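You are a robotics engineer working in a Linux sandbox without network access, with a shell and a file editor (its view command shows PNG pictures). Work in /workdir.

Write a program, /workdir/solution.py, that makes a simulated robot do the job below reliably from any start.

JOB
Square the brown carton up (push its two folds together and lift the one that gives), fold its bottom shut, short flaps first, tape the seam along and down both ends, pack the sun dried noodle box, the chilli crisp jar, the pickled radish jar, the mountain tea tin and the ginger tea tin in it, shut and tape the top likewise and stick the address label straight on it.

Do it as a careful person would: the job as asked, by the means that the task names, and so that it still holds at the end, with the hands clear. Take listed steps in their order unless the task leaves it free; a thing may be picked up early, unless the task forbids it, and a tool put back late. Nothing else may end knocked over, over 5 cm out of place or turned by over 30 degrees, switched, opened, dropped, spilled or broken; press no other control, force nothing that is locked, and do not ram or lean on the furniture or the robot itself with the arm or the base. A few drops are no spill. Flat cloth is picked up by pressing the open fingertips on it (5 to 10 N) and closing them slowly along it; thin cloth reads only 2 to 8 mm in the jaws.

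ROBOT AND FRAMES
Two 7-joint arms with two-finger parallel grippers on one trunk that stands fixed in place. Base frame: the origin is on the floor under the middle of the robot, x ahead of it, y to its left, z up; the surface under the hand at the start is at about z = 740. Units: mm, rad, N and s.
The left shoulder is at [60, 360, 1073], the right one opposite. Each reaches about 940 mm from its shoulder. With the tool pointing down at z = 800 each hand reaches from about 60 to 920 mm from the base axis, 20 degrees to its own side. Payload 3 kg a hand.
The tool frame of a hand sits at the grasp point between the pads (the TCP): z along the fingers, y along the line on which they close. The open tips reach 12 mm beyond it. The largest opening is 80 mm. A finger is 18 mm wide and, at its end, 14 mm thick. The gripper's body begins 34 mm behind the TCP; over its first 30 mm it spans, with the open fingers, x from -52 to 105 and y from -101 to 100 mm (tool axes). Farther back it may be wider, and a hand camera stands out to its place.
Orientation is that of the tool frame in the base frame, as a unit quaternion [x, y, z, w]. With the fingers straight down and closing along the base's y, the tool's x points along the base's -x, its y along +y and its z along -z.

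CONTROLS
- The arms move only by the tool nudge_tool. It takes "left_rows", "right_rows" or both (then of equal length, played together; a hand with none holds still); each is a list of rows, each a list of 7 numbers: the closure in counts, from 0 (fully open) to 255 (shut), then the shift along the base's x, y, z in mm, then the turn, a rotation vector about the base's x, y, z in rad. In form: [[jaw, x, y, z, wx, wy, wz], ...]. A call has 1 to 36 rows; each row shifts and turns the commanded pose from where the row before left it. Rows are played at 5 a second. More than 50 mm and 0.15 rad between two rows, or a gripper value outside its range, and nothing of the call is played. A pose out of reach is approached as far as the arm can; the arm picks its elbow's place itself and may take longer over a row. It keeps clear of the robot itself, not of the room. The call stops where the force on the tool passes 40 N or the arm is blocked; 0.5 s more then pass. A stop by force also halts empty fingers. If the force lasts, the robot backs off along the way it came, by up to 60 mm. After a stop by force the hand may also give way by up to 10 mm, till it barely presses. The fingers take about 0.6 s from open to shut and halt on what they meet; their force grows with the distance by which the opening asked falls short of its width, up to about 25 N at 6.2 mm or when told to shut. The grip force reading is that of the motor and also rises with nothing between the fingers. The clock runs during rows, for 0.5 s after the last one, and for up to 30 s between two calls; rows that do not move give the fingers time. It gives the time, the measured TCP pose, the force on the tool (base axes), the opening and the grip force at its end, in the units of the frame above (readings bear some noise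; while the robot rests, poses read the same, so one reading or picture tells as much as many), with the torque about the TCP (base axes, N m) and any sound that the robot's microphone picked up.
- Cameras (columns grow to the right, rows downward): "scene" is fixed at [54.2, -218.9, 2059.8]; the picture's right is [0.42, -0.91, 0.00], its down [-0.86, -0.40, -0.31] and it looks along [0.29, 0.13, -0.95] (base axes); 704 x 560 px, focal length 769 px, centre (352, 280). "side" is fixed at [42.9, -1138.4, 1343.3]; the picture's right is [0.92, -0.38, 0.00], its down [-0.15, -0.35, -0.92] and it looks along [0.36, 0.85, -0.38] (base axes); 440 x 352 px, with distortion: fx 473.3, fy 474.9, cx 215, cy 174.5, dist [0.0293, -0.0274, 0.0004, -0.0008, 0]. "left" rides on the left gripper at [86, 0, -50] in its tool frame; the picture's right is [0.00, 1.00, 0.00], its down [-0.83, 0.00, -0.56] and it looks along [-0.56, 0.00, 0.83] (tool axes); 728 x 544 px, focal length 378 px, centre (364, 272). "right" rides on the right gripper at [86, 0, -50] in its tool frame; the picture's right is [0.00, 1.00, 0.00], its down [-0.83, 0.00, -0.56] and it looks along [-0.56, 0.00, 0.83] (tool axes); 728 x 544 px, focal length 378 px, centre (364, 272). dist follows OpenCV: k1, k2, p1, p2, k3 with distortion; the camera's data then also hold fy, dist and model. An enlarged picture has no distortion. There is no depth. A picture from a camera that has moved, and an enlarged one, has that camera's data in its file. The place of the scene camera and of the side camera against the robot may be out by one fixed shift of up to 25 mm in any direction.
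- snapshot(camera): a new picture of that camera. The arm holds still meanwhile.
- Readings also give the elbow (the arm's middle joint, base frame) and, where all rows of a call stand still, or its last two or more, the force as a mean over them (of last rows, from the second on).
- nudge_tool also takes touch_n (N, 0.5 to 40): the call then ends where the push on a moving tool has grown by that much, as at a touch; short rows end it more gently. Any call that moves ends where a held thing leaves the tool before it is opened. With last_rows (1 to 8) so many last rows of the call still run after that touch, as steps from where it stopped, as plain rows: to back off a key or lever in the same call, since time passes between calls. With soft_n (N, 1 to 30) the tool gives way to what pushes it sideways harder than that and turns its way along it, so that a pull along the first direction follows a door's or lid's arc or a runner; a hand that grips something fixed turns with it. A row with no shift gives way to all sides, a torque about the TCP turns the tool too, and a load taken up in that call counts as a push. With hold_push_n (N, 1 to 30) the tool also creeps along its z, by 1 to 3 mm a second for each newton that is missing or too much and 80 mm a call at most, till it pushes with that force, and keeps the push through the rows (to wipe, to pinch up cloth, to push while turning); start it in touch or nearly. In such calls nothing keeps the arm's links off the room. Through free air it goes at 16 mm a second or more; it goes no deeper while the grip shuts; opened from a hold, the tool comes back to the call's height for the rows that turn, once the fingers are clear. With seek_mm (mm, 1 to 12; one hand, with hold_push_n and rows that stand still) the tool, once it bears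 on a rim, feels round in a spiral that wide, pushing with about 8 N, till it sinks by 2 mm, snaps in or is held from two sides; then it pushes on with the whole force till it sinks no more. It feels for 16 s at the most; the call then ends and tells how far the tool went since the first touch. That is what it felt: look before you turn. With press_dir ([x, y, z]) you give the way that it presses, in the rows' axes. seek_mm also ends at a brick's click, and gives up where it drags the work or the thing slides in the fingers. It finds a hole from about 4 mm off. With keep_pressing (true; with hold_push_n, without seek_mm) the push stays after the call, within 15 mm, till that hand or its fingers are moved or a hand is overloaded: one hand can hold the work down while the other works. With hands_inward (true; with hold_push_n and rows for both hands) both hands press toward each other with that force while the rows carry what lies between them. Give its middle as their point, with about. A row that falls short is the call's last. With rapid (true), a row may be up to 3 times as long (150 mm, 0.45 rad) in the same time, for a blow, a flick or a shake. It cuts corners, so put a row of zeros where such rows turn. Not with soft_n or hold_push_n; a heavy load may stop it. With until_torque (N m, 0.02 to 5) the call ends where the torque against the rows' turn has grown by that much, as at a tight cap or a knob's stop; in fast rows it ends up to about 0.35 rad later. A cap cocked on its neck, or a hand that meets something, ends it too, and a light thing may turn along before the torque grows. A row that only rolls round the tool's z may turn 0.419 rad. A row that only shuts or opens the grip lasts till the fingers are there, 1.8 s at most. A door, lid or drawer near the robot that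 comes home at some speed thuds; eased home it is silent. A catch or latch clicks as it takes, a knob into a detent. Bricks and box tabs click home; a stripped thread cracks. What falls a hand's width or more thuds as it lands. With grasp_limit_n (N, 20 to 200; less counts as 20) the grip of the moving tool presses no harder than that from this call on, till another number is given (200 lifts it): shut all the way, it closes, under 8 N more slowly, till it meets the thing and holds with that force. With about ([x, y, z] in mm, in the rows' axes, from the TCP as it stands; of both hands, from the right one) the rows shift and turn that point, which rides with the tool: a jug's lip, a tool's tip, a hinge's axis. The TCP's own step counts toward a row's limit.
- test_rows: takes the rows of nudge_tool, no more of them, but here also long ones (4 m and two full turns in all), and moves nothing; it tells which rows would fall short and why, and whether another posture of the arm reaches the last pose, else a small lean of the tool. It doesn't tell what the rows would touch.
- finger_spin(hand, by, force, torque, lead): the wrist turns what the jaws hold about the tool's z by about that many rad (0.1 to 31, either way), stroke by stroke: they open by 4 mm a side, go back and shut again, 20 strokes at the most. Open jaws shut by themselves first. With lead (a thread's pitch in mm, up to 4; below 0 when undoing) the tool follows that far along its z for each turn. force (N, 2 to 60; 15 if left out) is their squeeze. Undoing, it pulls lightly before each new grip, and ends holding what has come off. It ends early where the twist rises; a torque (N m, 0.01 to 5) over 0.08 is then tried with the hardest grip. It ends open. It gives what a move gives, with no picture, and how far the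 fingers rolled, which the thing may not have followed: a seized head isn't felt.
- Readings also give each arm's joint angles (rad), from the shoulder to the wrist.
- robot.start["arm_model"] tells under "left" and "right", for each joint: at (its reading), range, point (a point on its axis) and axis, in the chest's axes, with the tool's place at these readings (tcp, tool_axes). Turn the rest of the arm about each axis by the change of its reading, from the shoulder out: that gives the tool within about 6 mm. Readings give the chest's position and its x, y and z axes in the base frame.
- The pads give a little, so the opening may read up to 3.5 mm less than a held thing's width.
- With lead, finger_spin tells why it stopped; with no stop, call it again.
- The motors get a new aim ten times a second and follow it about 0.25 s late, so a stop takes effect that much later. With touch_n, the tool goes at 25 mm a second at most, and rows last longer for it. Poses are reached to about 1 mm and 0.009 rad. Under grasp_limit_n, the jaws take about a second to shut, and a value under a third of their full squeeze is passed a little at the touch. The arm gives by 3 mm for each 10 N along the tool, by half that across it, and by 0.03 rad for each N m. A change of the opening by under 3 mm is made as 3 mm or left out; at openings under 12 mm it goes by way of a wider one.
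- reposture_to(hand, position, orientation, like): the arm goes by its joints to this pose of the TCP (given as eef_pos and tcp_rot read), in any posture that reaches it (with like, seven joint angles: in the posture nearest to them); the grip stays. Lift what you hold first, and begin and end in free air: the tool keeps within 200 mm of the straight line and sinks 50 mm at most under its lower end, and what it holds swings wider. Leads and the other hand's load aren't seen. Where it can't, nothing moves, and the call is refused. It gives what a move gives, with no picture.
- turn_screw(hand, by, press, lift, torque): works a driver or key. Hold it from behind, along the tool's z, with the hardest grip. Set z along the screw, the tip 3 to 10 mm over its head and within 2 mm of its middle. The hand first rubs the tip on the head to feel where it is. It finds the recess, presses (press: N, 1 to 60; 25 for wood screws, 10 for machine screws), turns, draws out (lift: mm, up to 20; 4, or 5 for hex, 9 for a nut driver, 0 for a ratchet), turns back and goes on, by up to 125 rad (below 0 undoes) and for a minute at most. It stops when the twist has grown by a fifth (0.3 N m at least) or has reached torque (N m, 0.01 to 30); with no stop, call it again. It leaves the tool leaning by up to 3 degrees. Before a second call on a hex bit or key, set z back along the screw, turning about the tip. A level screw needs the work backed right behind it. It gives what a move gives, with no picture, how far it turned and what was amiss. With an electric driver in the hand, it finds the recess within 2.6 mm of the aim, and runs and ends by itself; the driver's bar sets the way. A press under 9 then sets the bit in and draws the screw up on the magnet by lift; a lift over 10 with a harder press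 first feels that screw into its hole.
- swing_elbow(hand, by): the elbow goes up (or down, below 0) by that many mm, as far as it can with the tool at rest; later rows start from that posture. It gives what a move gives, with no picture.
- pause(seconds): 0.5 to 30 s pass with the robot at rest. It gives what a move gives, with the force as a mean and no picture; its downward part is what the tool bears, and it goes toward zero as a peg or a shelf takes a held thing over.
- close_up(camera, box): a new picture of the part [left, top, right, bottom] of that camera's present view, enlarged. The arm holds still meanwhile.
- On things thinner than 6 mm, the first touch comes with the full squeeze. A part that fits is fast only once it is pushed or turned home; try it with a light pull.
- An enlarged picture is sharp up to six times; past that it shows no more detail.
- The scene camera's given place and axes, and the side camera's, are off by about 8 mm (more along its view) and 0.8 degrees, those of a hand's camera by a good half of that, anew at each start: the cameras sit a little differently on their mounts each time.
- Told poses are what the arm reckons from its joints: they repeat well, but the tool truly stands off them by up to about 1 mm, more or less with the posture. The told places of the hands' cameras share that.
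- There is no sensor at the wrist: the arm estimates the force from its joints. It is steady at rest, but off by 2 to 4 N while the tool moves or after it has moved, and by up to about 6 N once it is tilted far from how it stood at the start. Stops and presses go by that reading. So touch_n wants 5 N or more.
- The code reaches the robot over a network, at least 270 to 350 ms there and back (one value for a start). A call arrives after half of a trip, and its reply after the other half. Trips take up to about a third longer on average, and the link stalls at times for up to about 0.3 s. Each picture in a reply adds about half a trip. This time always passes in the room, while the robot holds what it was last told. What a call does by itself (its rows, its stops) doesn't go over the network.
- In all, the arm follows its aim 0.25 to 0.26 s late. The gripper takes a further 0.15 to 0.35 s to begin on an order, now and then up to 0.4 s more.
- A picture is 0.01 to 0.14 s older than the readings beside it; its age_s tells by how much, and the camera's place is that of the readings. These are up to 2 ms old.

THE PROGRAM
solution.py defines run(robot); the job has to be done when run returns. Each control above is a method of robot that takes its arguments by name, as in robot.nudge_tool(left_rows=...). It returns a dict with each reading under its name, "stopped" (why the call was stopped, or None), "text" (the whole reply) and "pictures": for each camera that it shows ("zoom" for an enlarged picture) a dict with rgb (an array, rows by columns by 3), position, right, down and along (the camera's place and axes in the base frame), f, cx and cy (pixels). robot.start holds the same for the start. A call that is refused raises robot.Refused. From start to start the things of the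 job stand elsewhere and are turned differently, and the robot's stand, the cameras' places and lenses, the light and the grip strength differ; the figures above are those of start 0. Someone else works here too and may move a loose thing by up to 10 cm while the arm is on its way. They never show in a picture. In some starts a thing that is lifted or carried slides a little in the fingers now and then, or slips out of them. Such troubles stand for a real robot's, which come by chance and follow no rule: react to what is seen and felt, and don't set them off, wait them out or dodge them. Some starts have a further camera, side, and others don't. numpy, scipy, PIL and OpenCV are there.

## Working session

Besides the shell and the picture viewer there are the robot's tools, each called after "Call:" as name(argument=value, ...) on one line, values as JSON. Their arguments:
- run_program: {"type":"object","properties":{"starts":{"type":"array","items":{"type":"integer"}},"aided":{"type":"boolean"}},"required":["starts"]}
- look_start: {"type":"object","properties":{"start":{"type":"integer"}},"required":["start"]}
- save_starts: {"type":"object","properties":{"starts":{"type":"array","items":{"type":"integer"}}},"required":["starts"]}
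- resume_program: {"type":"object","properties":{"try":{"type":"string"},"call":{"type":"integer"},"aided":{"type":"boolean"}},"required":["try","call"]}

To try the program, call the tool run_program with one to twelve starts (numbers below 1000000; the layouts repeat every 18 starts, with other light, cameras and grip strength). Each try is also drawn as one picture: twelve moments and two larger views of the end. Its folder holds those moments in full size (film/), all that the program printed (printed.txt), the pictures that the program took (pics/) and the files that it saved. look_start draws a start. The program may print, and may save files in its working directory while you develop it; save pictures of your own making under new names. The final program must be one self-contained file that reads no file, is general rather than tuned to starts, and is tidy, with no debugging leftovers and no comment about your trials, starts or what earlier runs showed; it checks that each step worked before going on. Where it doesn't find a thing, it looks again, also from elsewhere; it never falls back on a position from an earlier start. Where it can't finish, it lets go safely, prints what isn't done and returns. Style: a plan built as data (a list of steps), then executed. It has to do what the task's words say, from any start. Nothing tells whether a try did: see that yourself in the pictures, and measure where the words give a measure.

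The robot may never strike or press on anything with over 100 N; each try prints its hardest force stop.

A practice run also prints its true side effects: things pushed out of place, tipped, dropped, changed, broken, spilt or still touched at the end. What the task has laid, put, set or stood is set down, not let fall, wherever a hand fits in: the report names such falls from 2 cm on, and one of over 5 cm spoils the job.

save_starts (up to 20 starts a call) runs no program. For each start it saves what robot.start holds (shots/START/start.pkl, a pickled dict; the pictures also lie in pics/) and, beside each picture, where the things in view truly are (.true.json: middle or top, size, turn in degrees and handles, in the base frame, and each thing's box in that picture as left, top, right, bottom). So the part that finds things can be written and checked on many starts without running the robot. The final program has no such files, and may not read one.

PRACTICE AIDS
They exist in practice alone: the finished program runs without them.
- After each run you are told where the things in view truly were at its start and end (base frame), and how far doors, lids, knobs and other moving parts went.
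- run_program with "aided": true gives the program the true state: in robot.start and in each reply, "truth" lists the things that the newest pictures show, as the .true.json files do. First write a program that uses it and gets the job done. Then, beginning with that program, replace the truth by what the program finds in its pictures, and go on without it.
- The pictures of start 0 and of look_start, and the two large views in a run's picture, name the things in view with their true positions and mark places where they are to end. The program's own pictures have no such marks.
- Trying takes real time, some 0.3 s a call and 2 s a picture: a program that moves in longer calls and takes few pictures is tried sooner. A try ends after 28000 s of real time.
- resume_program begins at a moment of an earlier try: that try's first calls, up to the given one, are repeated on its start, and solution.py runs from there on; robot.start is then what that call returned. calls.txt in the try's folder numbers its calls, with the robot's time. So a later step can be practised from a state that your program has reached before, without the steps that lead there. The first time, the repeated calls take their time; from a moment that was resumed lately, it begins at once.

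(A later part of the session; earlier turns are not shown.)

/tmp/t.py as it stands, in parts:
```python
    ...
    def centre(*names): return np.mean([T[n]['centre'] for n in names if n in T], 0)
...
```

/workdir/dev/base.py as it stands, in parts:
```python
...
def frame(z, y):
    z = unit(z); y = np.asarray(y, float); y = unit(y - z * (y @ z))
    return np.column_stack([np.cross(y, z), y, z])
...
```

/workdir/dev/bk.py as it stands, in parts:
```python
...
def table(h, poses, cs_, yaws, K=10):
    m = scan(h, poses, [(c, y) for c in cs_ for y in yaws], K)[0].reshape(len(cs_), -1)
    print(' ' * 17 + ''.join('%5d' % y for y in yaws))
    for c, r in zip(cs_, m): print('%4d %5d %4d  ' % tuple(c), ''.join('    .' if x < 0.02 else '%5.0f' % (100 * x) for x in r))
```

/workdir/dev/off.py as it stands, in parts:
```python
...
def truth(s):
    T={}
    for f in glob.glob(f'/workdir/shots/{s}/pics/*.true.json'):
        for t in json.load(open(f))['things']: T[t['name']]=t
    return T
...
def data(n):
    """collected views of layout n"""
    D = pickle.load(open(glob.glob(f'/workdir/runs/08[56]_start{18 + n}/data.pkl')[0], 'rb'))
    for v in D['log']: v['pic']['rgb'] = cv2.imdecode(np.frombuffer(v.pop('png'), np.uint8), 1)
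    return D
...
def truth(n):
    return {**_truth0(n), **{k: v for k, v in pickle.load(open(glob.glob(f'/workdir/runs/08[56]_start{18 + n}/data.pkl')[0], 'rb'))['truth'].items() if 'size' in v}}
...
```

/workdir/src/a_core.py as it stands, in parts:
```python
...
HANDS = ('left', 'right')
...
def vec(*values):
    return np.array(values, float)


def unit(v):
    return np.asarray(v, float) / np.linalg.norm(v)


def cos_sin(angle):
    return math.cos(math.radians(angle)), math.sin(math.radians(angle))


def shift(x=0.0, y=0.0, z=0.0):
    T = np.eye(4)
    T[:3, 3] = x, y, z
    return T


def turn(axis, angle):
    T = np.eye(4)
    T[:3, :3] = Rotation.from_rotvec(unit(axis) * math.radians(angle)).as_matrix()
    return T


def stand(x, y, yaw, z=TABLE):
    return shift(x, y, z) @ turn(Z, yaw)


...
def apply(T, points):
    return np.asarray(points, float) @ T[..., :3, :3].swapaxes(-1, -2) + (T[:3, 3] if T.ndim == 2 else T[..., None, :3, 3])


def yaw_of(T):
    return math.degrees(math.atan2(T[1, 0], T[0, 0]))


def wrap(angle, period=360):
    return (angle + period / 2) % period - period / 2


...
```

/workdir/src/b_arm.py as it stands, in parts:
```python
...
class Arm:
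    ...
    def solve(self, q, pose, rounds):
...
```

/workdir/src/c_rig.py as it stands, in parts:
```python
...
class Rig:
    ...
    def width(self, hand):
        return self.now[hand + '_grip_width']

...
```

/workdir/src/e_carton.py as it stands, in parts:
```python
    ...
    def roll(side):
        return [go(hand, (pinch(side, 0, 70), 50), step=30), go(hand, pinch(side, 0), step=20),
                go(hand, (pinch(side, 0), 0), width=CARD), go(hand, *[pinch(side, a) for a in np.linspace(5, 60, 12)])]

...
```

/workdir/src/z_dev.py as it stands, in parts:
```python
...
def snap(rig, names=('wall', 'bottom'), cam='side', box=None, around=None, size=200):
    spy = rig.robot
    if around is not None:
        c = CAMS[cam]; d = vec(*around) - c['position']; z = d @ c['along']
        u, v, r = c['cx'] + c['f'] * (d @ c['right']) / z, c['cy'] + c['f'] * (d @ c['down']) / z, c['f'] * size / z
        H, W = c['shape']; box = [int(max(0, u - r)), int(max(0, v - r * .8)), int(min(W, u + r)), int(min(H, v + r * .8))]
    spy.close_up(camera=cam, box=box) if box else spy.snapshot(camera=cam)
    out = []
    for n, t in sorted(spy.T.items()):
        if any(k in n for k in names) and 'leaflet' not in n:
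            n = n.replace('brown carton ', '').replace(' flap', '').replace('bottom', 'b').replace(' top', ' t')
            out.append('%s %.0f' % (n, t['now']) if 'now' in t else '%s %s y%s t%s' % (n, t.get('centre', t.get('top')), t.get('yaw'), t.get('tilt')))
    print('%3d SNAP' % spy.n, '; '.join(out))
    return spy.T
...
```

View /workdir/pics/m.png

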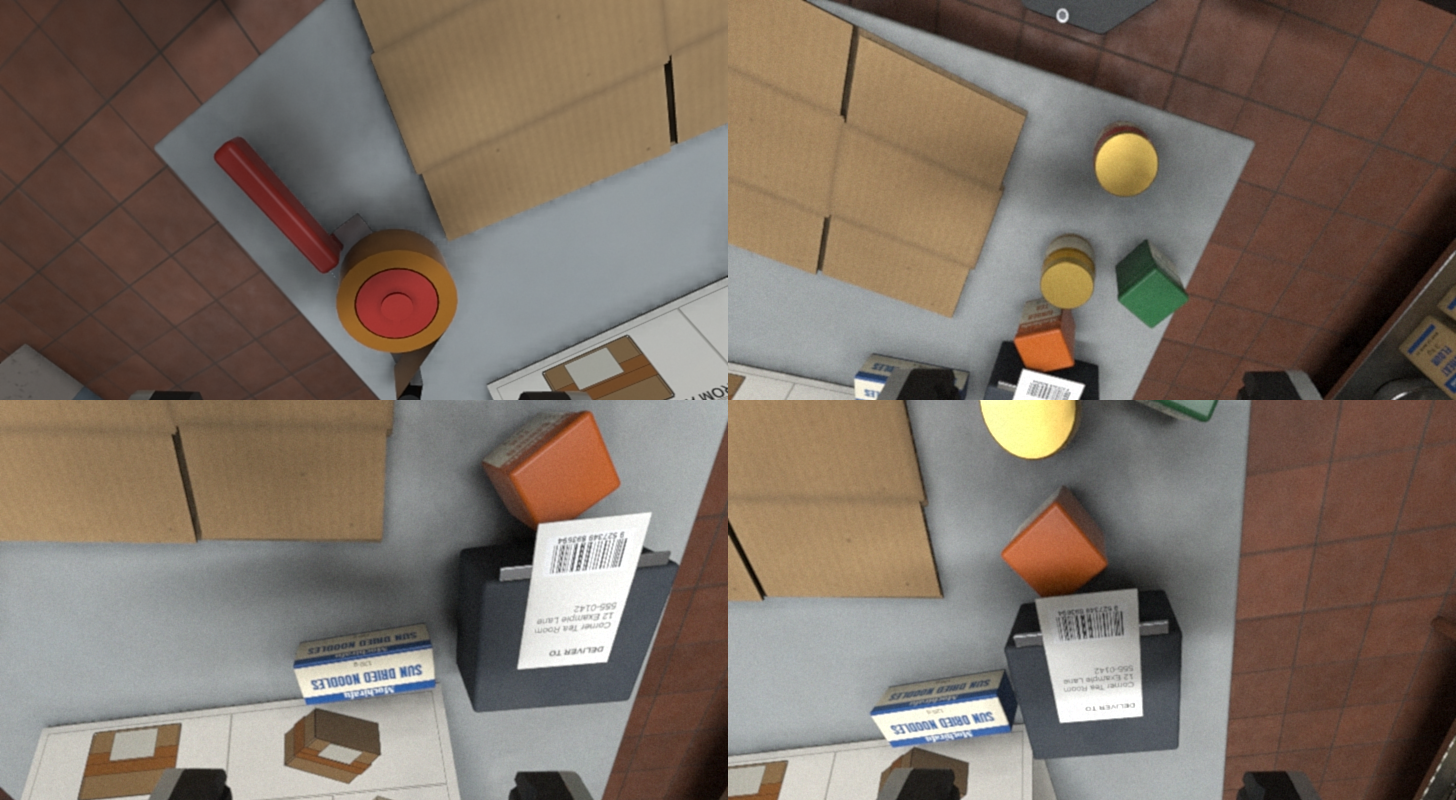

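```bash
cd /workdir && cat > src/d_eye.py <<'EOF'


# ---------------------------------------------------------------- seeing

def block(low, high):
    """The corners of a box."""
    return np.array([(x, y, z) for x in (low[0], high[0]) for y in (low[1], high[1]) for z in (low[2], high[2])], float)


def drum(radius, low, high):
    return np.array([(*np.multiply(radius, cos_sin(a)), z) for a in range(0, 360, 15) for z in (low, high)])


def ramp(values, zero, one):
    return np.clip((values - zero) / (one - zero), 0, 1)


def tint(red, yellow, spread):
    """How near a pixel's tone (redness, yellowness, brightness; the table's is 0) comes to this colour."""
    return lambda tone: ramp(np.hypot(tone[..., 0] - red, tone[..., 1] - yellow), spread * 1.5, spread * 0.5)


def either(*colours):
    return lambda tone: np.max([colour(tone) for colour in colours], axis=0)


class View:
    """A picture of a hand's camera, taken with the jaws open."""

    def __init__(self, hand, picture):
        self.hand, self.focal, self.centre = hand, picture['f'], vec(picture['cx'] - 0.5, picture['cy'] - 0.5)
        self.pose = shift(*picture['position'])
        self.pose[:3, :3] = np.column_stack([picture['right'], picture['down'], picture['along']])
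        red, green, blue = np.log(cv2.GaussianBlur(np.float32(picture['rgb']), (0, 0), 0.7) + 4).transpose(2, 0, 1)
        tone = np.dstack([red - green, green - blue, green])
        rows, columns = np.indices(green.shape)
        self.open = np.float32((rows < self.centre[1] + 0.27 * self.focal) | (abs(columns - self.centre[0]) < 0.32 * self.focal))
        grey = tone[(np.abs(tone[..., :2]).max(-1) < 0.14) & (green > 4.4) & (self.open > 0)]
        grey = grey[grey[:, :2].sum(1) < np.percentile(grey[:, :2].sum(1), 70)] if len(grey) > 99 else vec(0, 0, 5)[None]
        self.tone = tone - np.float32(np.median(grey, axis=0))

    def project(self, points, mount):
        """`mount` is how the camera sits off its told place: a shift and a rotation vector in degrees."""
        seen = apply(np.linalg.inv(self.pose), points) - mount[:3]
        seen = seen - np.cross(np.radians(mount[3:]), seen)
        return self.centre + self.focal * seen[..., :2] / np.maximum(seen[..., 2:], 20)


def sample(image, pixels):
    return cv2.remap(image, np.float32(np.clip(pixels, -9, 9999)), None, cv2.INTER_LINEAR)


def outline_points(parts):
    """Points on the outline of convex parts in a picture: weights on their corners, and outward normals."""
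    corners, cover = np.vstack(parts), np.zeros((1400, 1600), np.uint8)
    weights, normals, first = [], [], 0
    for part in parts:
        hull = cv2.convexHull(np.float32(part), returnPoints=False).ravel() + first
        cv2.fillConvexPoly(cover, np.int32(np.round((corners[hull] + 400) * 8)), 1, shift=3)
        for a, b in zip(hull, np.roll(hull, -1)):
            edge = corners[b] - corners[a]
            count = int(np.clip(np.linalg.norm(edge) / 4 + 0.5, 0, 200))
            for share in (np.arange(count) + 0.5) / max(count, 1):
                weights.append(np.bincount([a, b], [1 - share, share], len(corners)))
                normals.append(unit([edge[1], -edge[0]]))
        first += len(part)
    weights, normals = np.reshape(weights, (-1, len(corners))), np.reshape(normals, (-1, 2))
    column, row = np.clip(np.int32(weights @ corners + 2.5 * normals + 400.5), 0, [1599, 1399]).T
    return weights[cover[row, column] == 0], normals[cover[row, column] == 0]


class Sight(NamedTuple):
    values: np.ndarray              # x, y, yaw and what else the shape takes
    support: float                  # the share of the outline at which the pictures show an edge

    @property
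    def pose(self):
        return stand(*self.values[:3])


class Eyes:
    """Finds things in the pictures of the hands' cameras."""

    def __init__(self):
        self.mount = {hand: np.zeros(6) for hand in HANDS}

    def chart(self, views, colour, height, frame, size, cell):
        """The colour on a level plane, as seen from all views, on a grid about the frame; nan where none sees it."""
        xs, ys = [np.arange(-half, half + 1, cell) for half in size]
        points = apply(frame, np.stack(np.broadcast_arrays(xs[:, None], ys[None], height), -1))
        total = count = 0
        for view in views:
            pixels = view.project(points, self.mount[view.hand])
            seen = sample(view.open, pixels)
            total, count = total + seen * sample(np.float32(colour(view.tone)), pixels), count + seen
        return points, np.where(count > 0.5, total / np.maximum(count, 0.5), np.nan)

    def spot(self, views, colour, height, patches, frame, size, yaws, cell=3, allowed=None):
        """Where patches (polygon, weight) at that height match the colour best: (x, y, yaw, match)."""
        points, chart = self.chart(views, colour, height, frame, size, cell)
        chart = np.float32(np.nan_to_num(2 * chart - 1, nan=0))
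        reach, best = int(max(np.linalg.norm(p[:, :2], axis=1).max() for p, _ in patches) / cell) + 1, []
        for yaw in yaws:
            kernel = np.zeros((2 * reach + 1,) * 2, np.float32)
            for polygon, weight in patches:
                hull = cv2.convexHull(np.float32(apply(turn(Z, yaw), polygon)[:, 1::-1] / cell + reach))
                cv2.fillConvexPoly(kernel, np.int32(hull * 8), weight, shift=3)
            match = cv2.filter2D(chart, -1, kernel / np.abs(kernel).sum(), borderType=cv2.BORDER_CONSTANT)
            match = match if allowed is None else np.where(allowed(points), match, -1)
            k = np.unravel_index(match.argmax(), match.shape)
            best.append((*points[k][:2], yaw_of(frame) + yaw, match[k]))
        return vec(*max(best, key=lambda found: found[3]))

    def fit(self, views, colour, shape, guess, doubt, reaches=(10, 6, 4, 2.5, 2.5), calibrate=False):
        """Moves the outline of shape(*further values), stood at x, y and yaw, onto the edges of the colour."""
        def corners(state, view):
            parts = apply(stand(*state[:3]), np.vstack(shape(*state[3:n])))
            return view.project(parts, state[n:].reshape(2, 6)[HANDS.index(view.hand)])

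        n, maps = len(guess), [np.float32(colour(view.tone)) for view in views]
        state = prior = np.concatenate([guess, *self.mount.values()])
        doubt = np.r_[doubt, [4, 4, 4, 0.45, 0.45, 0.45] * 2][:n + 12 * calibrate]
        cuts = np.cumsum([len(part) for part in shape(*guess[3:])])[:-1]
        for reach in reaches:
            slopes, offsets, strengths = [], [], []
            for view, image in zip(views, maps):
                here = corners(state, view)
                weights, normals = outline_points(np.split(here, cuts))
                steps = np.arange(-reach - 2.5, reach + 2.6, 0.5)
                across = (weights @ here)[:, None] + steps[:, None] * normals[:, None]
                seen = sample(view.open, across).min(1) > 0.9 if len(across) else []
                if np.any(seen):
                    drop = cv2.filter2D(sample(image, across[seen]), -1, vec(1, 1, 1, 1, 1, 0, -1, -1, -1, -1, -1)[None] / 5)
                    best = np.argmax(drop[:, 5:-5] * (1 - 0.3 * np.abs(steps[5:-5]) / reach), axis=1) + 5
                    moved = [corners(state + 0.1 * step, view) - here for step in np.eye(len(state))[:len(doubt)]]
                    slopes.append(np.einsum('pc,kcd,pd->pk', weights[seen], moved, normals[seen], optimize=True) / 0.1)
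                    offsets.append(steps[best])
                    strengths.append(drop[np.arange(len(best)), best])
            if not slopes:
                return Sight(state[:n], 0)
            slopes, offsets, strengths = np.vstack(slopes), np.concatenate(offsets), np.concatenate(strengths)
            change, drift = np.zeros(len(doubt)), (state - prior)[:len(doubt)]
            for scale in (reach, reach / 2, reach / 3, reach / 3):
                weighted = slopes.T * ramp(strengths, 0.2, 0.5) / (1 + ((offsets - slopes @ change) / scale) ** 2) / 4
                change = np.linalg.solve(weighted @ slopes + np.diag(doubt ** -2.0), weighted @ offsets - drift / doubt ** 2)
            state = state + np.r_[change, np.zeros(len(state) - len(doubt))]
        self.mount = dict(zip(HANDS, state[n:].reshape(2, 6)))
        return Sight(state[:n], np.mean((strengths > 0.3) & (np.abs(offsets - slopes @ change) < 1.6)))
EOF
cat >> dev/off.py <<'EOF'
def views(D, *tags):
    return [View(v['cam'], v['pic']) for v in D['log'] if v['tag'] in tags]
def true_poses(n):
    T=truth(n); P={k.split()[0]: stand(*T[k]['centre'][:2],T[k]['yaw']) for k in T if 'jar' in k or ' tin' in k or 'noodle' in k or 'address' in k}
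    t=T['brown carton']; P['flat']=stand(*t['centre'][:2],t['yaw']+90)@shift(0,-70)
    t=T['red tape gun']; P['gun']=stand(*t['handles'][0][:2], t['yaw']) @ shift(125, 27.3)
    t=T['carton leaflet']; P['leaflet']=stand(*t['centre'][:2],t['yaw']+90)@shift(-96.5)
    P['noodle']=P.pop('sun'); P['radish']=P.pop('pickled'); P['label']=P.pop('address')@turn(Z,90)
    return P
def draw(eyes, view, rgb, parts, colour=(0,255,0)):
    P=[view.project(p, eyes.mount[view.hand]) for p in parts]; w,nn=outline_points(P)
    for u,v in w@np.vstack(P): cv2.circle(rgb,(int(round(u)),int(round(v))),0,colour,-1)
EOF
cat > /tmp/a.py <<'EOF'
exec(open('/workdir/dev/off.py').read())
BROWN=tint(.23,.32,.17)
def flat_shape(a=170,c=170,w=119,ha=7,hc=9,hw=12,lo=0):
    return [np.array([(s*w,y,z) for s in (-1,1) for y,z in ((a,lo),(a,ha),(30,hw),(-c,hc),(-c,lo))])]
from multiprocessing import Pool
def one(n):
    D=data(n); P=true_poses(n); e=Eyes(); over=views(D,'over')
    s=e.spot(over,BROWN,8,[(block((-135,-185,0),(135,185,0)),-1),(block((-119,-170,0),(119,170,0)),1)],stand(600,-100,0),(420,420),range(-90,90,4),cell=4)
    V=views(D,'flat','over')
    f=e.fit(V,BROWN,lambda:flat_shape(),s[:3],[30,30,10],(16,10,6),calibrate=True)
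    g=e.fit(V,BROWN,flat_shape,np.r_[f.values,170,170,119,7,9,12,0],[30,30,10,3,3,3,4,4,4,3],(4,3,2.5,2.5),calibrate=True)
    d=np.linalg.inv(P['flat'])@g.pose
    return n,s[3],f.support,g.support,d[:2,3],yaw_of(d),g.values[3:],e.mount['left'],e.mount['right']
t=time.time()
with Pool(2) as p:
    for r in p.map(one,range(0,18,2)): print('%d %.2f %.2f %.2f'%r[:4],r[4],'%.1f'%r[5],*r[6:])
print(time.time()-t)
EOF
OMP_NUM_THREADS=1 python3 /tmp/a.py
```

```text
0 0.89 0.71 0.82 [ 0.7 -0.6] 0.2 [168.2 166.6 117.8   3.7  15.6  11.4   2.9] [ -0.3  -1.2 -15.1  -0.1  -0.2  -0.5] [ 4.6 -5.  11.3  0.2  0.6 -0.2]
2 0.90 0.74 0.85 [-0.7 -0.3] -0.3 [168.3 167.  118.    3.3  12.7   9.5   3.4] [-8.2 -1.8  0.  -0.4  0.6 -0.7] [ 4.6 -3.2  3.6  0.4 -0.2 -0.5]
4 0.89 0.70 0.87 [-1.6  1. ] 0.0 [169.6 166.9 118.4   5.1  14.2   9.8   1.8] [-2.6  4.1 -1.4  0.2  0.2 -0.1] [-0.8  5.2 -2.6 -0.  -0.2  0. ]
6 0.94 0.74 0.86 [1.1 1.6] 0.4 [168.5 167.4 118.    3.7  13.8  10.    3.8] [-2.8 -2.   3.5 -0.1 -0.1 -0.1] [-0.3  0.6  7.7  0.1  0.3 -0.1]
8 0.91 0.76 0.86 [-0.7  0.6] 0.0 [168.5 166.9 117.8   2.8  13.7   9.9   2.5] [-0.8  0.3 11.3 -0.  -0.2  0.1] [-1.6  1.8 -4.1 -0.1 -0.   0.1]
10 0.90 0.76 0.85 [0.1 0.4] 0.2 [168.4 166.8 117.9   3.6  14.   10.5   3.3] [-3.2 -5.   8.2  0.2 -0.1 -0. ] [ -3.1   2.7 -10.7   0.4   0.3   0.2]
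12 0.91 0.77 0.85 [1.2 1. ] -0.2 [168.3 167.2 118.1   3.1  12.9   9.3   3.3] [ 0.4 -4.5 -6.1  0.1  0.3  0.1] [-0.7 -1.4 -5.   0.1 -0.1  0.4]
14 0.88 0.76 0.87 [ 0.4 -0.2] -0.5 [168.6 167.6 118.1   4.2  13.3   9.7   3.2] [5.1 1.5 0.6 0.3 0.5 0.4] [-1.9  1.2  2.3 -0.1 -0.5 -0.2]
16 0.87 0.71 0.86 [0.6 1.1] 0.5 [169.5 169.1 119.9   2.9  12.1   8.5   4. ] [ -0.7  -0.4 -10.3  -0.1  -0.2  -0.7] [ 2.8  4.7  1.6 -0.  -0.1 -0.2]
3.8439903259277344
```

```bash
cd /workdir && cat > /tmp/a.py <<'EOF'
exec(open('/workdir/dev/off.py').read())
BROWN=tint(.23,.32,.17); RED=lambda t: ramp(t[...,0],0.35,0.65)*ramp(t[...,1]-0.15*t[...,0],0.2,0.08)
def flat_shape(): return [np.array([(s*118,y,z) for s in (-1,1) for y,z in ((168.4,3),(168.4,4),(30,10),(-167.2,13.5),(-167.2,3))])]
GREEN=lambda t: ramp(t[...,0],-0.1,-0.35); ORANGE=tint(.68,.76,.3)
GOLD=either(lambda t: ramp(t[...,1],0.4,0.55)*ramp(abs(t[...,0]-.17),.25,.15), lambda t: ramp(t[...,2],0.3,0.45)*ramp(t[...,1],0.06,0.16))
JAR=either(GOLD, lambda t: ramp(t[...,0],0.55,0.8)*ramp(t[...,1],.55,.4))
BLUE=lambda t: ramp(t[...,1]+t[...,0],-0.25,-0.6)*ramp(t[...,1],-.1,-.25)
NOODLE=either(BLUE, tint(.06,.17,.09))
WHITE=lambda t: ramp(t[...,2],0.0,0.3)*ramp(abs(t[...,1]),.15,.08)
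GREY=lambda t: ramp(np.hypot(t[...,0],t[...,1]),.22,.1)*ramp(t[...,2],-.9,-.6)
PAPER=lambda t: ramp(t[...,0]+t[...,1],0.02,0.09)
K={'gun':(RED,lambda r=36,h=58,a=-60,b=-190,w=13,lo=12,hi=46:[drum(r,h-1,h),block((b,-27.3-w,lo),(a,-27.3+w,hi))],[36,58,-60,-190,13,12,46],('gun','flat')),
   'mountain':(GREEN,lambda w=23.5,lo=0,hi=68:[block((-w,-w,lo),(w,w,hi))],[23.5,0,68],('goods',)),
   'ginger':(ORANGE,lambda w=23.5,lo=0,hi=68:[block((-w,-w,lo),(w,w,hi))],[23.5,0,68],('goods',)),
   'chilli':(JAR,lambda r=24,lo=0,hi=64:[drum(r,lo,hi)],[24,0,64],('goods',)),
   'radish':(JAR,lambda r=24,lo=0,hi=64:[drum(r,lo,hi)],[24,0,64],('goods',)),
   'noodle':(NOODLE,lambda a=58,b=22,lo=0,hi=40:[block((-a,-b,lo),(a,b,hi))],[58,22,0,40],('noodle','label','goods')),
   'label':(WHITE,lambda a=50,b=31,lo=75,hi=75:[np.array([(-a,-b,lo),(-a,b,lo),(a,b,hi),(a,-b,hi)])],[50,31,75,75],('noodle','label','goods')),
   'leaflet':(PAPER,lambda w=210,x=0:[np.array([(x,-w,0),(x,w,0),(96,w,265),(96,-w,265)])],[210,0],('over',))}
from multiprocessing import Pool
def one(n):
    D=data(n); P=true_poses(n); e=Eyes(); V=views(D,'flat','over')
    f=e.fit(V,BROWN,flat_shape,[*P['flat'][:2,3],yaw_of(P['flat'])],[30,30,10],(16,10,6,4,3,2.5),calibrate=True)
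    out={}; ims=[]
    for k,(c,sh,v,tags) in K.items():
        V=views(D,*tags); g=e.fit(V,c,sh,[*P[k][:2,3],yaw_of(P[k])]+v,[30,30,10]+[3]*len(v),(6,4,3,2.5,2.5))
        d=np.linalg.inv(P[k])@g.pose; out[k]=np.r_[g.support*10,d[:2,3],yaw_of(d),g.values[3:]]
        if n==int(sys.argv[1]):
            V=V[-1] if k in('gun','leaflet') else V[0]; rgb=[x for x in D['log'] if x['cam']==V.hand and np.allclose(x['pic']['position'],V.pose[:3,3])][0]['pic']['rgb'].copy()
            parts=[apply(g.pose,p) for p in sh(*g.values[3:])]; m=np.dstack([np.uint8(255*c(V.tone))]*3); draw(e,V,rgb,parts); draw(e,V,m,parts,(255,0,0))
            uv=V.project(np.vstack(parts),e.mount[V.hand]); cc=(uv.min(0)+uv.max(0))/2; r=int(np.ptp(uv,axis=0).max()*.65)
            ims.append(np.vstack([cv2.resize(cv2.getRectSubPix(i,(2*r,2*r),tuple(map(float,cc))),(200,200),interpolation=cv2.INTER_AREA) for i in (rgb,m)]))
    if ims: cv2.imwrite('/workdir/pics/m.png',np.hstack(ims)[...,::-1])
    return out
with Pool(2) as p: R=p.map(one,range(18))
for k in K:
    A=np.array([r[k] for r in R]); print('%-9s'%k,np.median(A,0),A.std(0),A[:,0].min().round(1))
EOF
OMP_NUM_THREADS=1 python3 /tmp/a.py 8
```

```text
gun       [   9.4    5.2   -0.4    0.    36.2   54.7  -60.4 -187.6    9.    14.7   44. ] [0.3 0.8 1.5 0.4 0.2 0.3 0.5 0.5 0.5 1.  0.8] 8.6
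mountain  [ 6.8  0.4  0.1 -0.  21.9  0.9 67.7] [0.9 1.1 1.1 0.6 0.6 1.1 1.3] 5.5
ginger    [ 5.2  0.1 -0.1 -0.6 21.3  0.1 67.7] [1.1 1.3 0.9 1.3 0.5 0.8 1.2] 2.7
chilli    [ 6.   0.   0.1 -0.3 22.6  0.1 64.2] [0.4 0.8 0.7 1.2 0.5 0.6 1.3] 4.6
radish    [ 6.7  0.8 -0.1  0.1 22.7  0.1 63.7] [0.4 1.  1.  1.4 0.4 0.5 1.1] 5.2
noodle    [ 8.4  0.1  0.2  0.1 57.  21.1  2.7 40. ] [0.5 1.3 1.1 0.3 0.3 0.3 1.1 1.2] 7.7
label     [ 8.7 -0.2 -0.4 -0.1 50.2 31.1 75.  75.9] [0.5 0.6 1.  0.3 0.3 0.2 1.1 1. ] 8.1
leaflet   [  5.6   6.    2.5  -0.6 209.9  -0.2] [0.9 2.7 2.7 1.1 0.7 0.4] 4.0
```

View /workdir/pics/m.png

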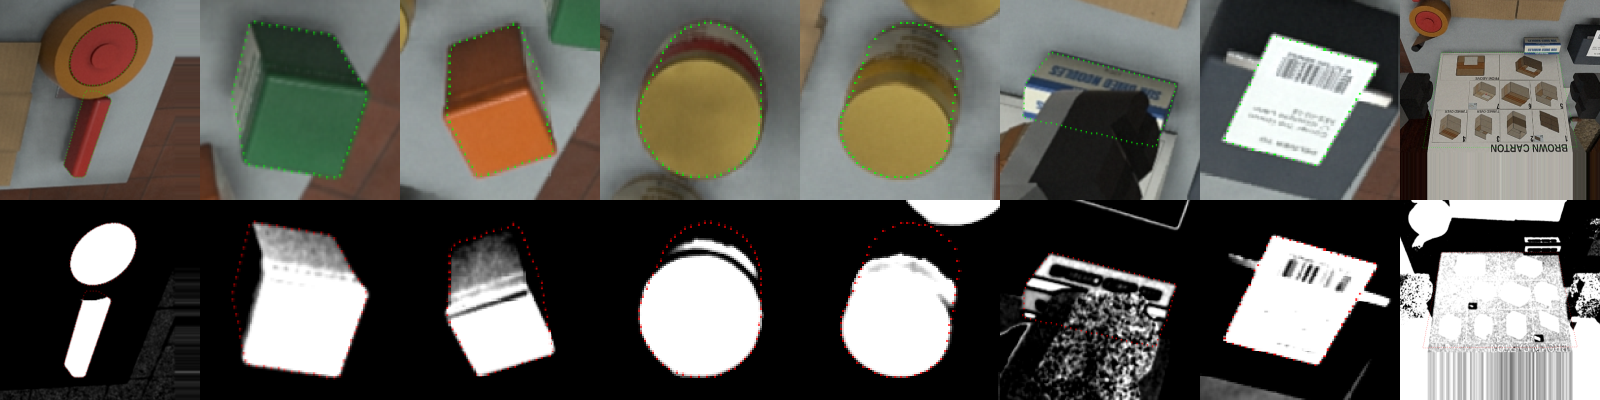

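```bash
cd /workdir && cat >> src/d_eye.py <<'EOF'


# ---------------------------------------------------------------- the things, as the cameras see them

def band(channel, zero, one):
    """A colour that grows with a mix of redness, yellowness and brightness."""
    return lambda tone: ramp(tone @ np.float32(channel), zero, one)


def all_of(*colours):
    return lambda tone: np.prod([colour(tone) for colour in colours], axis=0)


REDNESS, YELLOWNESS, BRIGHTNESS = np.eye(3)
BROWN = tint(0.23, 0.32, 0.17)
RED = all_of(band(REDNESS, 0.35, 0.65), band((-0.15, 1, 0), 0.2, 0.08))
GREEN = band(REDNESS, -0.1, -0.3)
ORANGE = all_of(band(REDNESS, 0.42, 0.55), band(YELLOWNESS, 0.3, 0.45))
GOLD = all_of(band(REDNESS, 0.4, 0.3), band(REDNESS, -0.15, -0.05), either(
    band(YELLOWNESS, 0.4, 0.55), all_of(band(BRIGHTNESS, 0.3, 0.45), band(YELLOWNESS, 0.08, 0.18))))
BLUE = all_of(band((1, 1, 0), -0.25, -0.6), band(YELLOWNESS, -0.1, -0.25))
WHITE = all_of(band(BRIGHTNESS, 0, 0.3), tint(0, 0, 0.12))
GREY = all_of(band(BRIGHTNESS, -0.9, -0.6), tint(0, 0, 0.17))
WARM = band((1, 1, 0), 0.02, 0.09)


class Kind(NamedTuple):
    colour: object
    parts: list                     # convex bodies that show the colour, in the thing's frame on the table
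    period: float                   # the turn after which it looks the same
    size: np.ndarray = None         # half sizes


TIN = [block((-21.7, -21.7, 0), (21.7, 21.7, 68))], 90, vec(23.5, 23.5, 34)
JAR = Kind(either(GOLD, RED), [drum(22.7, 40, 64)], 10, vec(25, 25, 32))
KINDS = {
    'noodle box': Kind(either(BLUE, tint(0.06, 0.17, 0.09)), [block((-57, -21, 2), (57, 21, 40))], 180, vec(58, 22, 20)),
    'chilli jar': JAR, 'radish jar': JAR, 'mountain tin': Kind(GREEN, *TIN), 'ginger tin': Kind(ORANGE, *TIN),
    'gun': Kind(RED, [drum(36.2, 54, 55), block((-187.6, -36.3, 15), (-60.4, -18.3, 44))], 360),
    'label': Kind(WHITE, [block((-50, -31, 75), (50, 31, 75.5))], 180),
    'flat': Kind(BROWN, [np.array([(x, y, z) for x in (-118, 118) for y, z in
                                   ((168.4, 3), (168.4, 4), (30, 10), (-167.2, 13.5), (-167.2, 3))])], 180)}
GOODS = tuple(KINDS)[:5]
ROOM = stand(600, -100, 0), (480, 560)              # where the work may lie: frame and half sizes


def find(eyes, views, name, frame=ROOM[0], size=ROOM[1], allowed=None, **options):
    """Seeks a thing in a part of the table. Of the yaws that look the same it gets the one nearest to the frame's."""
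    kind = KINDS[name]
    tops = [part[part[:, 2] > part[:, 2].max() - 11] for part in kind.parts]
    rims = [(top + 9 * np.sign(top - top.mean(0)), -0.5) for top in tops]
    yaws = np.arange(-kind.period / 2, kind.period / 2, 10 if kind.period <= 90 else 5) if kind.period > 10 else [0]
    guess = eyes.spot(views, kind.colour, np.mean([top[:, 2].mean() for top in tops]), rims + [(top, 1) for top in tops],
                      frame, size, yaws, 4 if name in ('flat', 'gun') else 3, allowed)
    sight = eyes.fit(views, kind.colour, lambda: kind.parts, guess[:3], (20, 20, 10), **options)
    return sight if guess[3] > 0.2 else sight._replace(support=0)


def find_table(eyes, views, flat):
    """Its frame, in the middle of the near edge with x across that edge, and half its width."""
    def slab(half, depth=400):
        return block((0, -half, -3), (depth, half, 0))

    guess = eyes.spot(views, either(GREY, BROWN), 0, [(slab(420) - (55, 0, 0), -1), (slab(365), 1), (slab(300, 345) + (60, 0, 0), 0)],
                      flat, (560, 620), range(-40, 41, 4), 8, lambda points: apply(np.linalg.inv(flat), points)[..., 0] < -80)
    return eyes.fit(views, GREY, lambda half: [slab(half, 3000)], np.r_[guess[:3], 365], (30, 30, 10, 20), (20, 12, 6, 3))


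def find_leaflet(eyes, views, table):
    """The middle of its foot, with x away from the robot."""
    guess = eyes.spot(views, WARM, 0, [(block((-14, -230, 0), (0, 230, 0)), -1), (block((0, -210, 0), (30, 210, 0)), 1)],
                      table @ shift(440), (130, 400), range(-4, 5, 2))
    plate = np.array([(x, y, z) for x, z in ((6, 0), (102, 265)) for y in (-210, 210)], float)
    return eyes.fit(views, WARM, lambda: [plate], guess[:3], (10, 20, 2))
EOF
cat > /tmp/a.py <<'EOF'
exec(open('/workdir/dev/off.py').read())
from multiprocessing import Pool
def one(n):
    D=data(n); P=true_poses(n); e=Eyes(); over=views(D,'over'); t0=time.time()
    V=views(D,'flat','over')
    f=find(e,over,'flat'); f=e.fit(V,BROWN,lambda:KINDS['flat'].parts,f.values,(20,20,10),(14,8,5,3,2.5),True)
    t=find_table(e,over,f.pose); l=find_leaflet(e,over,t.pose); inv=np.linalg.inv(t.pose)
    def err(s,k,per):
        d=np.linalg.inv(P[k])@s.pose; return '%s %.0f %.0f %.0f s%.1f'%(k[:3],d[0,3],d[1,3],wrap(yaw_of(d),per) if per>10 else 0,s.support)
    lt=inv@l.pose; out=['%d T %s s%.1f'%(n,t.values.round(),t.support),'L%s'%lt[:2,3].round(),err(l,'leaflet',360),err(f,'flat',360)]
    area=t.pose@shift(lt[0,3]/2),(lt[0,3]/2+100,t.values[3]+60)
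    before=lambda p:(apply(np.linalg.inv(l.pose),p)[...,0]<-15)|(abs(apply(np.linalg.inv(l.pose),p)[...,1])>225)
    for name,k in (('noodle box','noodle'),('mountain tin','mountain'),('ginger tin','ginger'),('gun','gun'),('label','label')):
        s=find(e,V,name,*area,before); out.append(err(s,k,KINDS[name].period))
        if k=='gun': gun=s
    far=lambda s,r: (lambda p: np.linalg.norm(p[...,:2]-s.values[:2],axis=-1)>r)
    a=find(e,V,'chilli jar',*area,lambda p:before(p)&far(gun,200)(p)); b=find(e,V,'chilli jar',*area,lambda p:before(p)&far(gun,200)(p)&far(a,45)(p))
    a,b=sorted((a,b),key=lambda s:-np.nanmean(e.chart(V,RED,50,s.pose,(30,30),3)[1]))
    out+=[err(a,'chilli',10),err(b,'radish',10),'%.0fs'%(time.time()-t0)]
    pickle.dump((t.pose,t.values[3]),open(f'/tmp/table{n}.pkl','wb'))
    return '|'.join(out)
with Pool(2) as p: print('\n'.join(p.map(one,range(18))))
EOF
OMP_NUM_THREADS=1 python3 /tmp/a.py
```

```text
0 T [ 261. -171.    0.  369.] s0.9|L[416. -40.]|lea 4 3 -3 s0.5|fla 1 -1 0 s0.9|noo 477 -467 -9 s0.0|mou -1 2 -0 s0.6|gin -1 2 -0 s0.5|gun 5 -2 -0 s0.9|lab 0 -2 -0 s1.0|chi -0 5 0 s0.5|rad 2 1 0 s0.7|2s
1 T [ 359. -215.   -0.  375.] s0.8|L[424. -30.]|lea 5 5 -4 s0.4|fla -1 -0 0 s0.9|noo 498 -414 60 s0.0|mou 1 2 -4 s0.4|gin -1 -1 1 s0.5|gun 4 -0 0 s0.9|lab -2 0 0 s1.0|chi 4 -2 0 s0.6|rad 1 1 0 s0.6|2s
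2 T [ 260. -270.    0.  369.] s0.9|L[415. -45.]|lea 4 3 -3 s0.4|fla -1 -0 -0 s0.9|noo 474 -407 -47 s0.0|mou 0 1 -2 s0.5|gin 0 -1 0 s0.5|gun 5 -0 0 s0.9|lab -1 -0 0 s0.9|chi -0 -1 0 s0.7|rad 2 2 0 s0.5|2s
3 T [ 310. -169.    0.  369.] s0.9|L[422. -27.]|lea 5 6 -3 s0.5|fla 1 2 0 s0.9|noo 525 -408 60 s0.0|mou -1 -1 1 s0.6|gin 1 1 -1 s0.5|gun 5 1 0 s0.9|lab -0 1 0 s1.0|chi -3 0 0 s0.5|rad 0 0 0 s0.7|2s
4 T [ 259. -169.    0.  369.] s0.9|L[418. -28.]|lea 0 4 -2 s0.6|fla -2 1 0 s0.9|noo -1 -1 0 s0.0|mou 1 0 -0 s0.5|gin 2 1 -0 s0.5|gun 4 2 0 s0.9|lab -2 0 1 s1.0|chi -1 2 0 s0.7|rad 5 -1 0 s0.6|2s
5 T [ 246. -119.   -0.  368.] s0.6|L[374. -43.]|lea -0 3 -1 s0.5|fla -1 0 0 s0.9|noo 0 -0 0 s0.0|mou 1 -0 -2 s0.6|gin -0 -1 1 s0.5|gun 4 1 0 s0.9|lab -1 -0 -0 s1.0|chi 5 -0 0 s0.5|rad -3 2 0 s0.7|2s
6 T [ 261. -169.    0.  369.] s0.9|L[420. -28.]|lea 4 6 -2 s0.5|fla 1 1 0 s0.9|noo -175 -467 31 s0.0|mou -2 -1 1 s0.6|gin -1 -1 0 s0.5|gun 7 2 1 s0.9|lab -1 2 0 s0.9|chi -1 0 0 s0.6|rad -3 1 0 s0.5|2s
7 T [ 310. -121.    0.  369.] s0.8|L[415. -33.]|lea 6 5 -4 s0.4|fla -0 -2 -0 s0.8|noo 479 117 -37 s0.0|mou 1 0 -0 s0.6|gin 2 -0 0 s0.4|gun 5 -1 -0 s0.9|lab -0 -2 0 s1.0|chi 2 -3 0 s0.7|rad -1 -2 0 s0.7|2s
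8 T [ 310. -170.    0.  369.] s0.9|L[421. -26.]|lea 3 5 -3 s0.5|fla -1 0 0 s0.9|noo 467 -461 0 s0.0|mou 0 1 2 s0.5|gin -2 -1 2 s0.5|gun 5 -1 -0 s1.0|lab -1 -0 1 s1.0|chi 0 -1 0 s0.7|rad 1 -1 0 s0.7|2s
9 T [ 310. -172.    0.  369.] s0.9|L[424. -26.]|lea 6 4 -4 s0.6|fla -1 -1 -0 s0.9|noo -236 -484 4 s0.0|mou -1 1 -0 s0.7|gin 1 -0 -0 s0.5|gun 5 -1 0 s1.0|lab -1 -1 0 s1.0|chi -3 -0 0 s0.7|rad 4 -1 0 s0.5|2s
10 T [ 260. -170.    0.  369.] s0.9|L[392. -54.]|lea -2 -1 0 s0.7|fla 0 0 0 s0.9|noo -2 31 5 s0.0|mou -0 -1 2 s0.5|gin -1 1 0 s0.6|gun 5 1 1 s1.0|lab -1 0 0 s1.0|chi 2 0 0 s0.6|rad -5 2 0 s0.6|2s
11 T [ 262. -118.    0.  369.] s0.7|L[419. -26.]|lea 4 6 -2 s0.4|fla -0 1 0 s0.9|noo 463 -449 -10 s0.0|mou -1 2 1 s0.7|gin 1 0 -0 s0.5|gun 6 3 -0 s0.9|lab -0 -0 -0 s0.9|chi 3 -1 0 s0.6|rad -2 -1 0 s0.6|2s
12 T [ 311. -119.    0.  369.] s0.8|L[421. -25.]|lea 5 6 -3 s0.5|fla 1 1 -0 s0.9|noo 470 -451 2 s0.0|mou 1 -2 -2 s0.7|gin -2 -1 -0 s0.4|gun 6 -1 -1 s1.0|lab 1 0 0 s1.0|chi 1 -1 0 s0.6|rad -0 1 0 s0.6|2s
13 T [ 260. -168.    0.  369.] s0.9|L[418. -27.]|lea 0 6 -2 s0.6|fla 0 2 0 s0.9|noo 496 -409 10 s0.0|mou 1 1 0 s0.7|gin -1 -1 -0 s0.5|gun 5 2 0 s0.9|lab -1 2 0 s1.0|chi -0 -1 0 s0.7|rad -0 1 0 s0.6|2s
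14 T [ 311. -170.    0.  369.] s0.9|L[420. -28.]|lea 3 3 -2 s0.7|fla 0 -1 -1 s0.9|noo -237 -453 1 s0.0|mou -1 1 -2 s0.6|gin -1 0 -0 s0.4|gun 6 -1 -0 s1.0|lab 1 -1 0 s1.0|chi -1 -1 0 s0.7|rad 0 -2 0 s0.8|2s
15 T [ 522. -225.   45.  373.] s0.5|L[ 417. -121.]|lea 0 1 -0 s0.5|fla -0 -0 0 s0.9|noo -342 -443 -45 s0.0|mou 1 0 1 s0.6|gin -0 0 1 s0.7|gun 5 -1 0 s1.0|lab -1 1 1 s0.9|chi 1 1 0 s0.7|rad 1 -1 0 s0.6|2s
16 T [ 659. -288.   45.  370.] s0.7|L[416. -73.]|lea 0 -43 -1 s0.4|fla 1 1 1 s0.8|noo 538 -413 -2 s0.0|mou 1 -1 -1 s0.6|gin 1 -0 -1 s0.4|gun 5 2 0 s1.0|lab -1 -1 0 s1.0|chi 0 -1 0 s0.5|rad -2 2 0 s0.6|1s
17 T [ 360. -272.    0.  370.] s1.0|L[420. -26.]|lea 3 3 -3 s0.6|fla -0 -1 0 s0.9|noo 437 -364 60 s0.0|mou 0 -0 1 s0.6|gin 0 0 0 s0.6|gun 5 -1 1 s1.0|lab -0 -1 1 s1.0|chi 5 -1 0 s0.7|rad 1 1 0 s0.6|2s
```

```bash
cd /workdir && python3 - <<'EOF'
s=open('src/d_eye.py').read()
a=s.index("    def spot("); b=s.index("    def fit(")
s=s[:a]+'''    def spot(self, views, colour, height, patches, rims, frame, size, yaws, cell=3, allowed=None):
        """Where level patches show most of the colour and their rims least: (x, y, yaw, contrast)."""
        def stencil(polygons, yaw):
            mask = np.zeros((2 * reach + 1,) * 2, np.float32)
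            for polygon in polygons:
                hull = cv2.convexHull(np.float32(apply(turn(Z, yaw), polygon)[:, 1::-1] / cell + reach))
                cv2.fillConvexPoly(mask, np.int32(hull * 8), 1, shift=3)
            return mask

        points, chart = self.chart(views, colour, height, frame, size, cell)
        reach, best = int(np.linalg.norm(np.vstack(rims)[:, :2], axis=1).max() / cell) + 1, []
        barred = 0 if allowed is None else 2 * ~allowed(points)
        for yaw in yaws:
            inside = stencil(patches, yaw)
            rim = stencil(rims, yaw) * (1 - inside)
            match = cv2.filter2D(chart, -1, inside / inside.sum() - rim / rim.sum(), borderType=cv2.BORDER_CONSTANT) - barred
            k = np.unravel_index(match.argmax(), match.shape)
            best.append((*points[k][:2], yaw_of(frame) + yaw, match[k]))
        return vec(*max(best, key=lambda found: found[3]))

'''+s[b:]
s=s.replace("as seen from all views, on a grid about the frame; nan where none sees it.","as the views show it, on a grid about the frame.").replace("np.where(count > 0.5, total / np.maximum(count, 0.5), np.nan)","total / np.maximum(count, 0.5)")
s=s.replace("rims = [(top + 9 * np.sign(top - top.mean(0)), -0.5) for top in tops]","rims = [top + 9 * np.sign(top - top.mean(0)) for top in tops]").replace("rims + [(top, 1) for top in tops],","tops, rims,")
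a=s.index("def find_table(")
s=s[:a]+'''def find_table(eyes, views, flat):
    """Its frame, in the middle of the near edge with x across that edge, and half its width."""
    def slab(half, near=0, far=400):
        return block((near, -half, -3), (far, half, 0))

    guess = eyes.spot(views, either(GREY, BROWN), 0, [slab(365)], [slab(405, -40)], flat, (600, 640), range(-45, 46, 3), 8,
                      lambda points: np.linalg.norm(points - flat[:3, 3], axis=-1) < 330)
    return eyes.fit(views, GREY, lambda half: [slab(half, 0, 3000)], np.r_[guess[:3], 365], (30, 30, 10, 20), (20, 12, 6, 3))


def find_leaflet(eyes, views, table):
    """The middle of its foot, with x away from the robot."""
    guess = eyes.spot(views, WARM, 0, [block((0, -210, 0), (40, 210, 0))], [block((-14, -240, 0), (40, 240, 0))],
                      table @ shift(420), (110, 400), (-2, 0, 2))
    plate = np.array([(x, y, z) for x, z in ((3, 0), (14, 30)) for y in (-210, 210)], float)
    return eyes.fit(views, WARM, lambda: [plate], guess[:3], (10, 20, 1), (6, 4, 2.5))
'''
s=s.replace("JAR = Kind(either(GOLD, RED), [drum(22.7, 40, 64)]","JAR = Kind(GOLD, [drum(23, 55, 64)]")
open('src/d_eye.py','w').write(s)
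EOF
OMP_NUM_THREADS=1 python3 /tmp/a.py | cut -d'|' -f1-3,5,10,11
```

```text
0 T [ 244. -171.    0.  369.] s0.6|L[435. -42.]|lea 6 1 -2 s0.3|noo 1 1 0 s0.8|chi -0 3 0 s0.9|rad 2 1 0 s0.7
1 T [ 359. -215.   -0.  375.] s0.8|L[ 298. -186.]|lea -121 -151 0 s0.3|noo 0 -0 0 s0.0|chi 2 -2 0 s0.9|rad 1 1 0 s0.7
2 T [ 244. -270.    0.  369.] s0.5|L[434. -46.]|lea 6 2 -3 s0.3|noo 1 1 0 s0.7|chi 0 -1 0 s0.9|rad 0 -0 0 s0.6
3 T [ 240. -170.    0.  369.] s0.7|L[311. -97.]|lea -176 -66 0 s0.0|noo -194 -259 -79 s0.0|chi -0 -0 0 s0.9|rad -0 0 0 s0.7
4 T [ 246. -169.    0.  369.] s0.6|L[434. -42.]|lea 3 -10 -2 s0.4|noo -254 -412 -7 s0.2|chi -1 1 0 s0.9|rad -3 -3 0 s0.5
5 T [ 239. -119.   -0.  368.] s0.8|L[384. -44.]|lea 2 3 -1 s0.4|noo 0 -0 0 s0.8|chi 2 -1 0 s0.7|rad -1 1 0 s0.6
6 T [ 249. -169.    0.  369.] s0.6|L[ 311. -112.]|lea -116 -79 0 s0.0|noo -172 -266 -76 s0.0|chi -0 0 0 s0.9|rad 1 0 0 s0.5
7 T [ 242. -121.    0.  369.] s0.8|L[483. -38.]|lea 6 0 -2 s0.3|noo 2 0 0 s0.7|chi 2 -2 0 s0.9|rad -1 -2 0 s0.6
8 T [ 244. -170.    0.  369.] s0.7|L[305. -90.]|lea -178 -59 -2 s0.4|noo -146 -267 33 s0.0|chi 0 -1 0 s0.9|rad 0 -1 0 s0.7
9 T [ 244. -173.    0.  369.] s0.6|L[ 310. -102.]|lea -173 -73 0 s0.0|noo -122 -304 60 s0.0|chi -2 -0 0 s1.0|rad 1 -1 0 s0.7
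10 T [ 240. -170.    0.  369.] s0.6|L[415. -53.]|lea 0 -0 0 s0.5|noo -1 34 1 s0.3|chi 0 0 0 s1.0|rad -0 -0 0 s0.6
11 T [ 242. -118.    0.  369.] s0.7|L[442. -28.]|lea 6 4 -2 s0.3|noo -1 1 0 s0.8|chi 3 -0 0 s0.8|rad -1 -1 0 s0.6
12 T [ 235. -119.    0.  369.] s0.7|L[ 307. -106.]|lea -186 -75 -2 s0.4|noo -245 -462 4 s0.0|chi 0 1 0 s0.7|rad -1 1 0 s0.6
13 T [ 246. -169.    0.  369.] s0.6|L[435. -27.]|lea 3 6 -2 s0.4|noo -2 -0 0 s0.7|chi -1 -1 0 s1.0|rad 1 1 0 s0.7
14 T [ 246. -170.    0.  369.] s0.8|L[488. -28.]|lea 6 3 -2 s0.4|noo 1 1 0 s0.9|chi -0 -1 0 s1.0|rad 0 -1 0 s0.7
15 T [ 522. -225.   45.  373.] s0.5|L[ 420. -123.]|lea 3 -1 -0 s0.5|noo -0 1 0 s0.8|chi 0 1 0 s1.0|rad 1 -1 0 s0.7
16 T [ 572. -202.   45.  368.] s0.4|L[ 419. -200.]|lea 3 -48 -1 s0.4|noo 0 -0 1 s0.8|chi 1 0 0 s0.7|rad -2 2 0 s0.7
17 T [ 360. -272.    0.  370.] s1.0|L[ 312. -119.]|lea -105 -91 1 s0.3|noo -20 -40 -0 s0.0|chi 2 -0 0 s0.9|rad 0 1 0 s0.7
```

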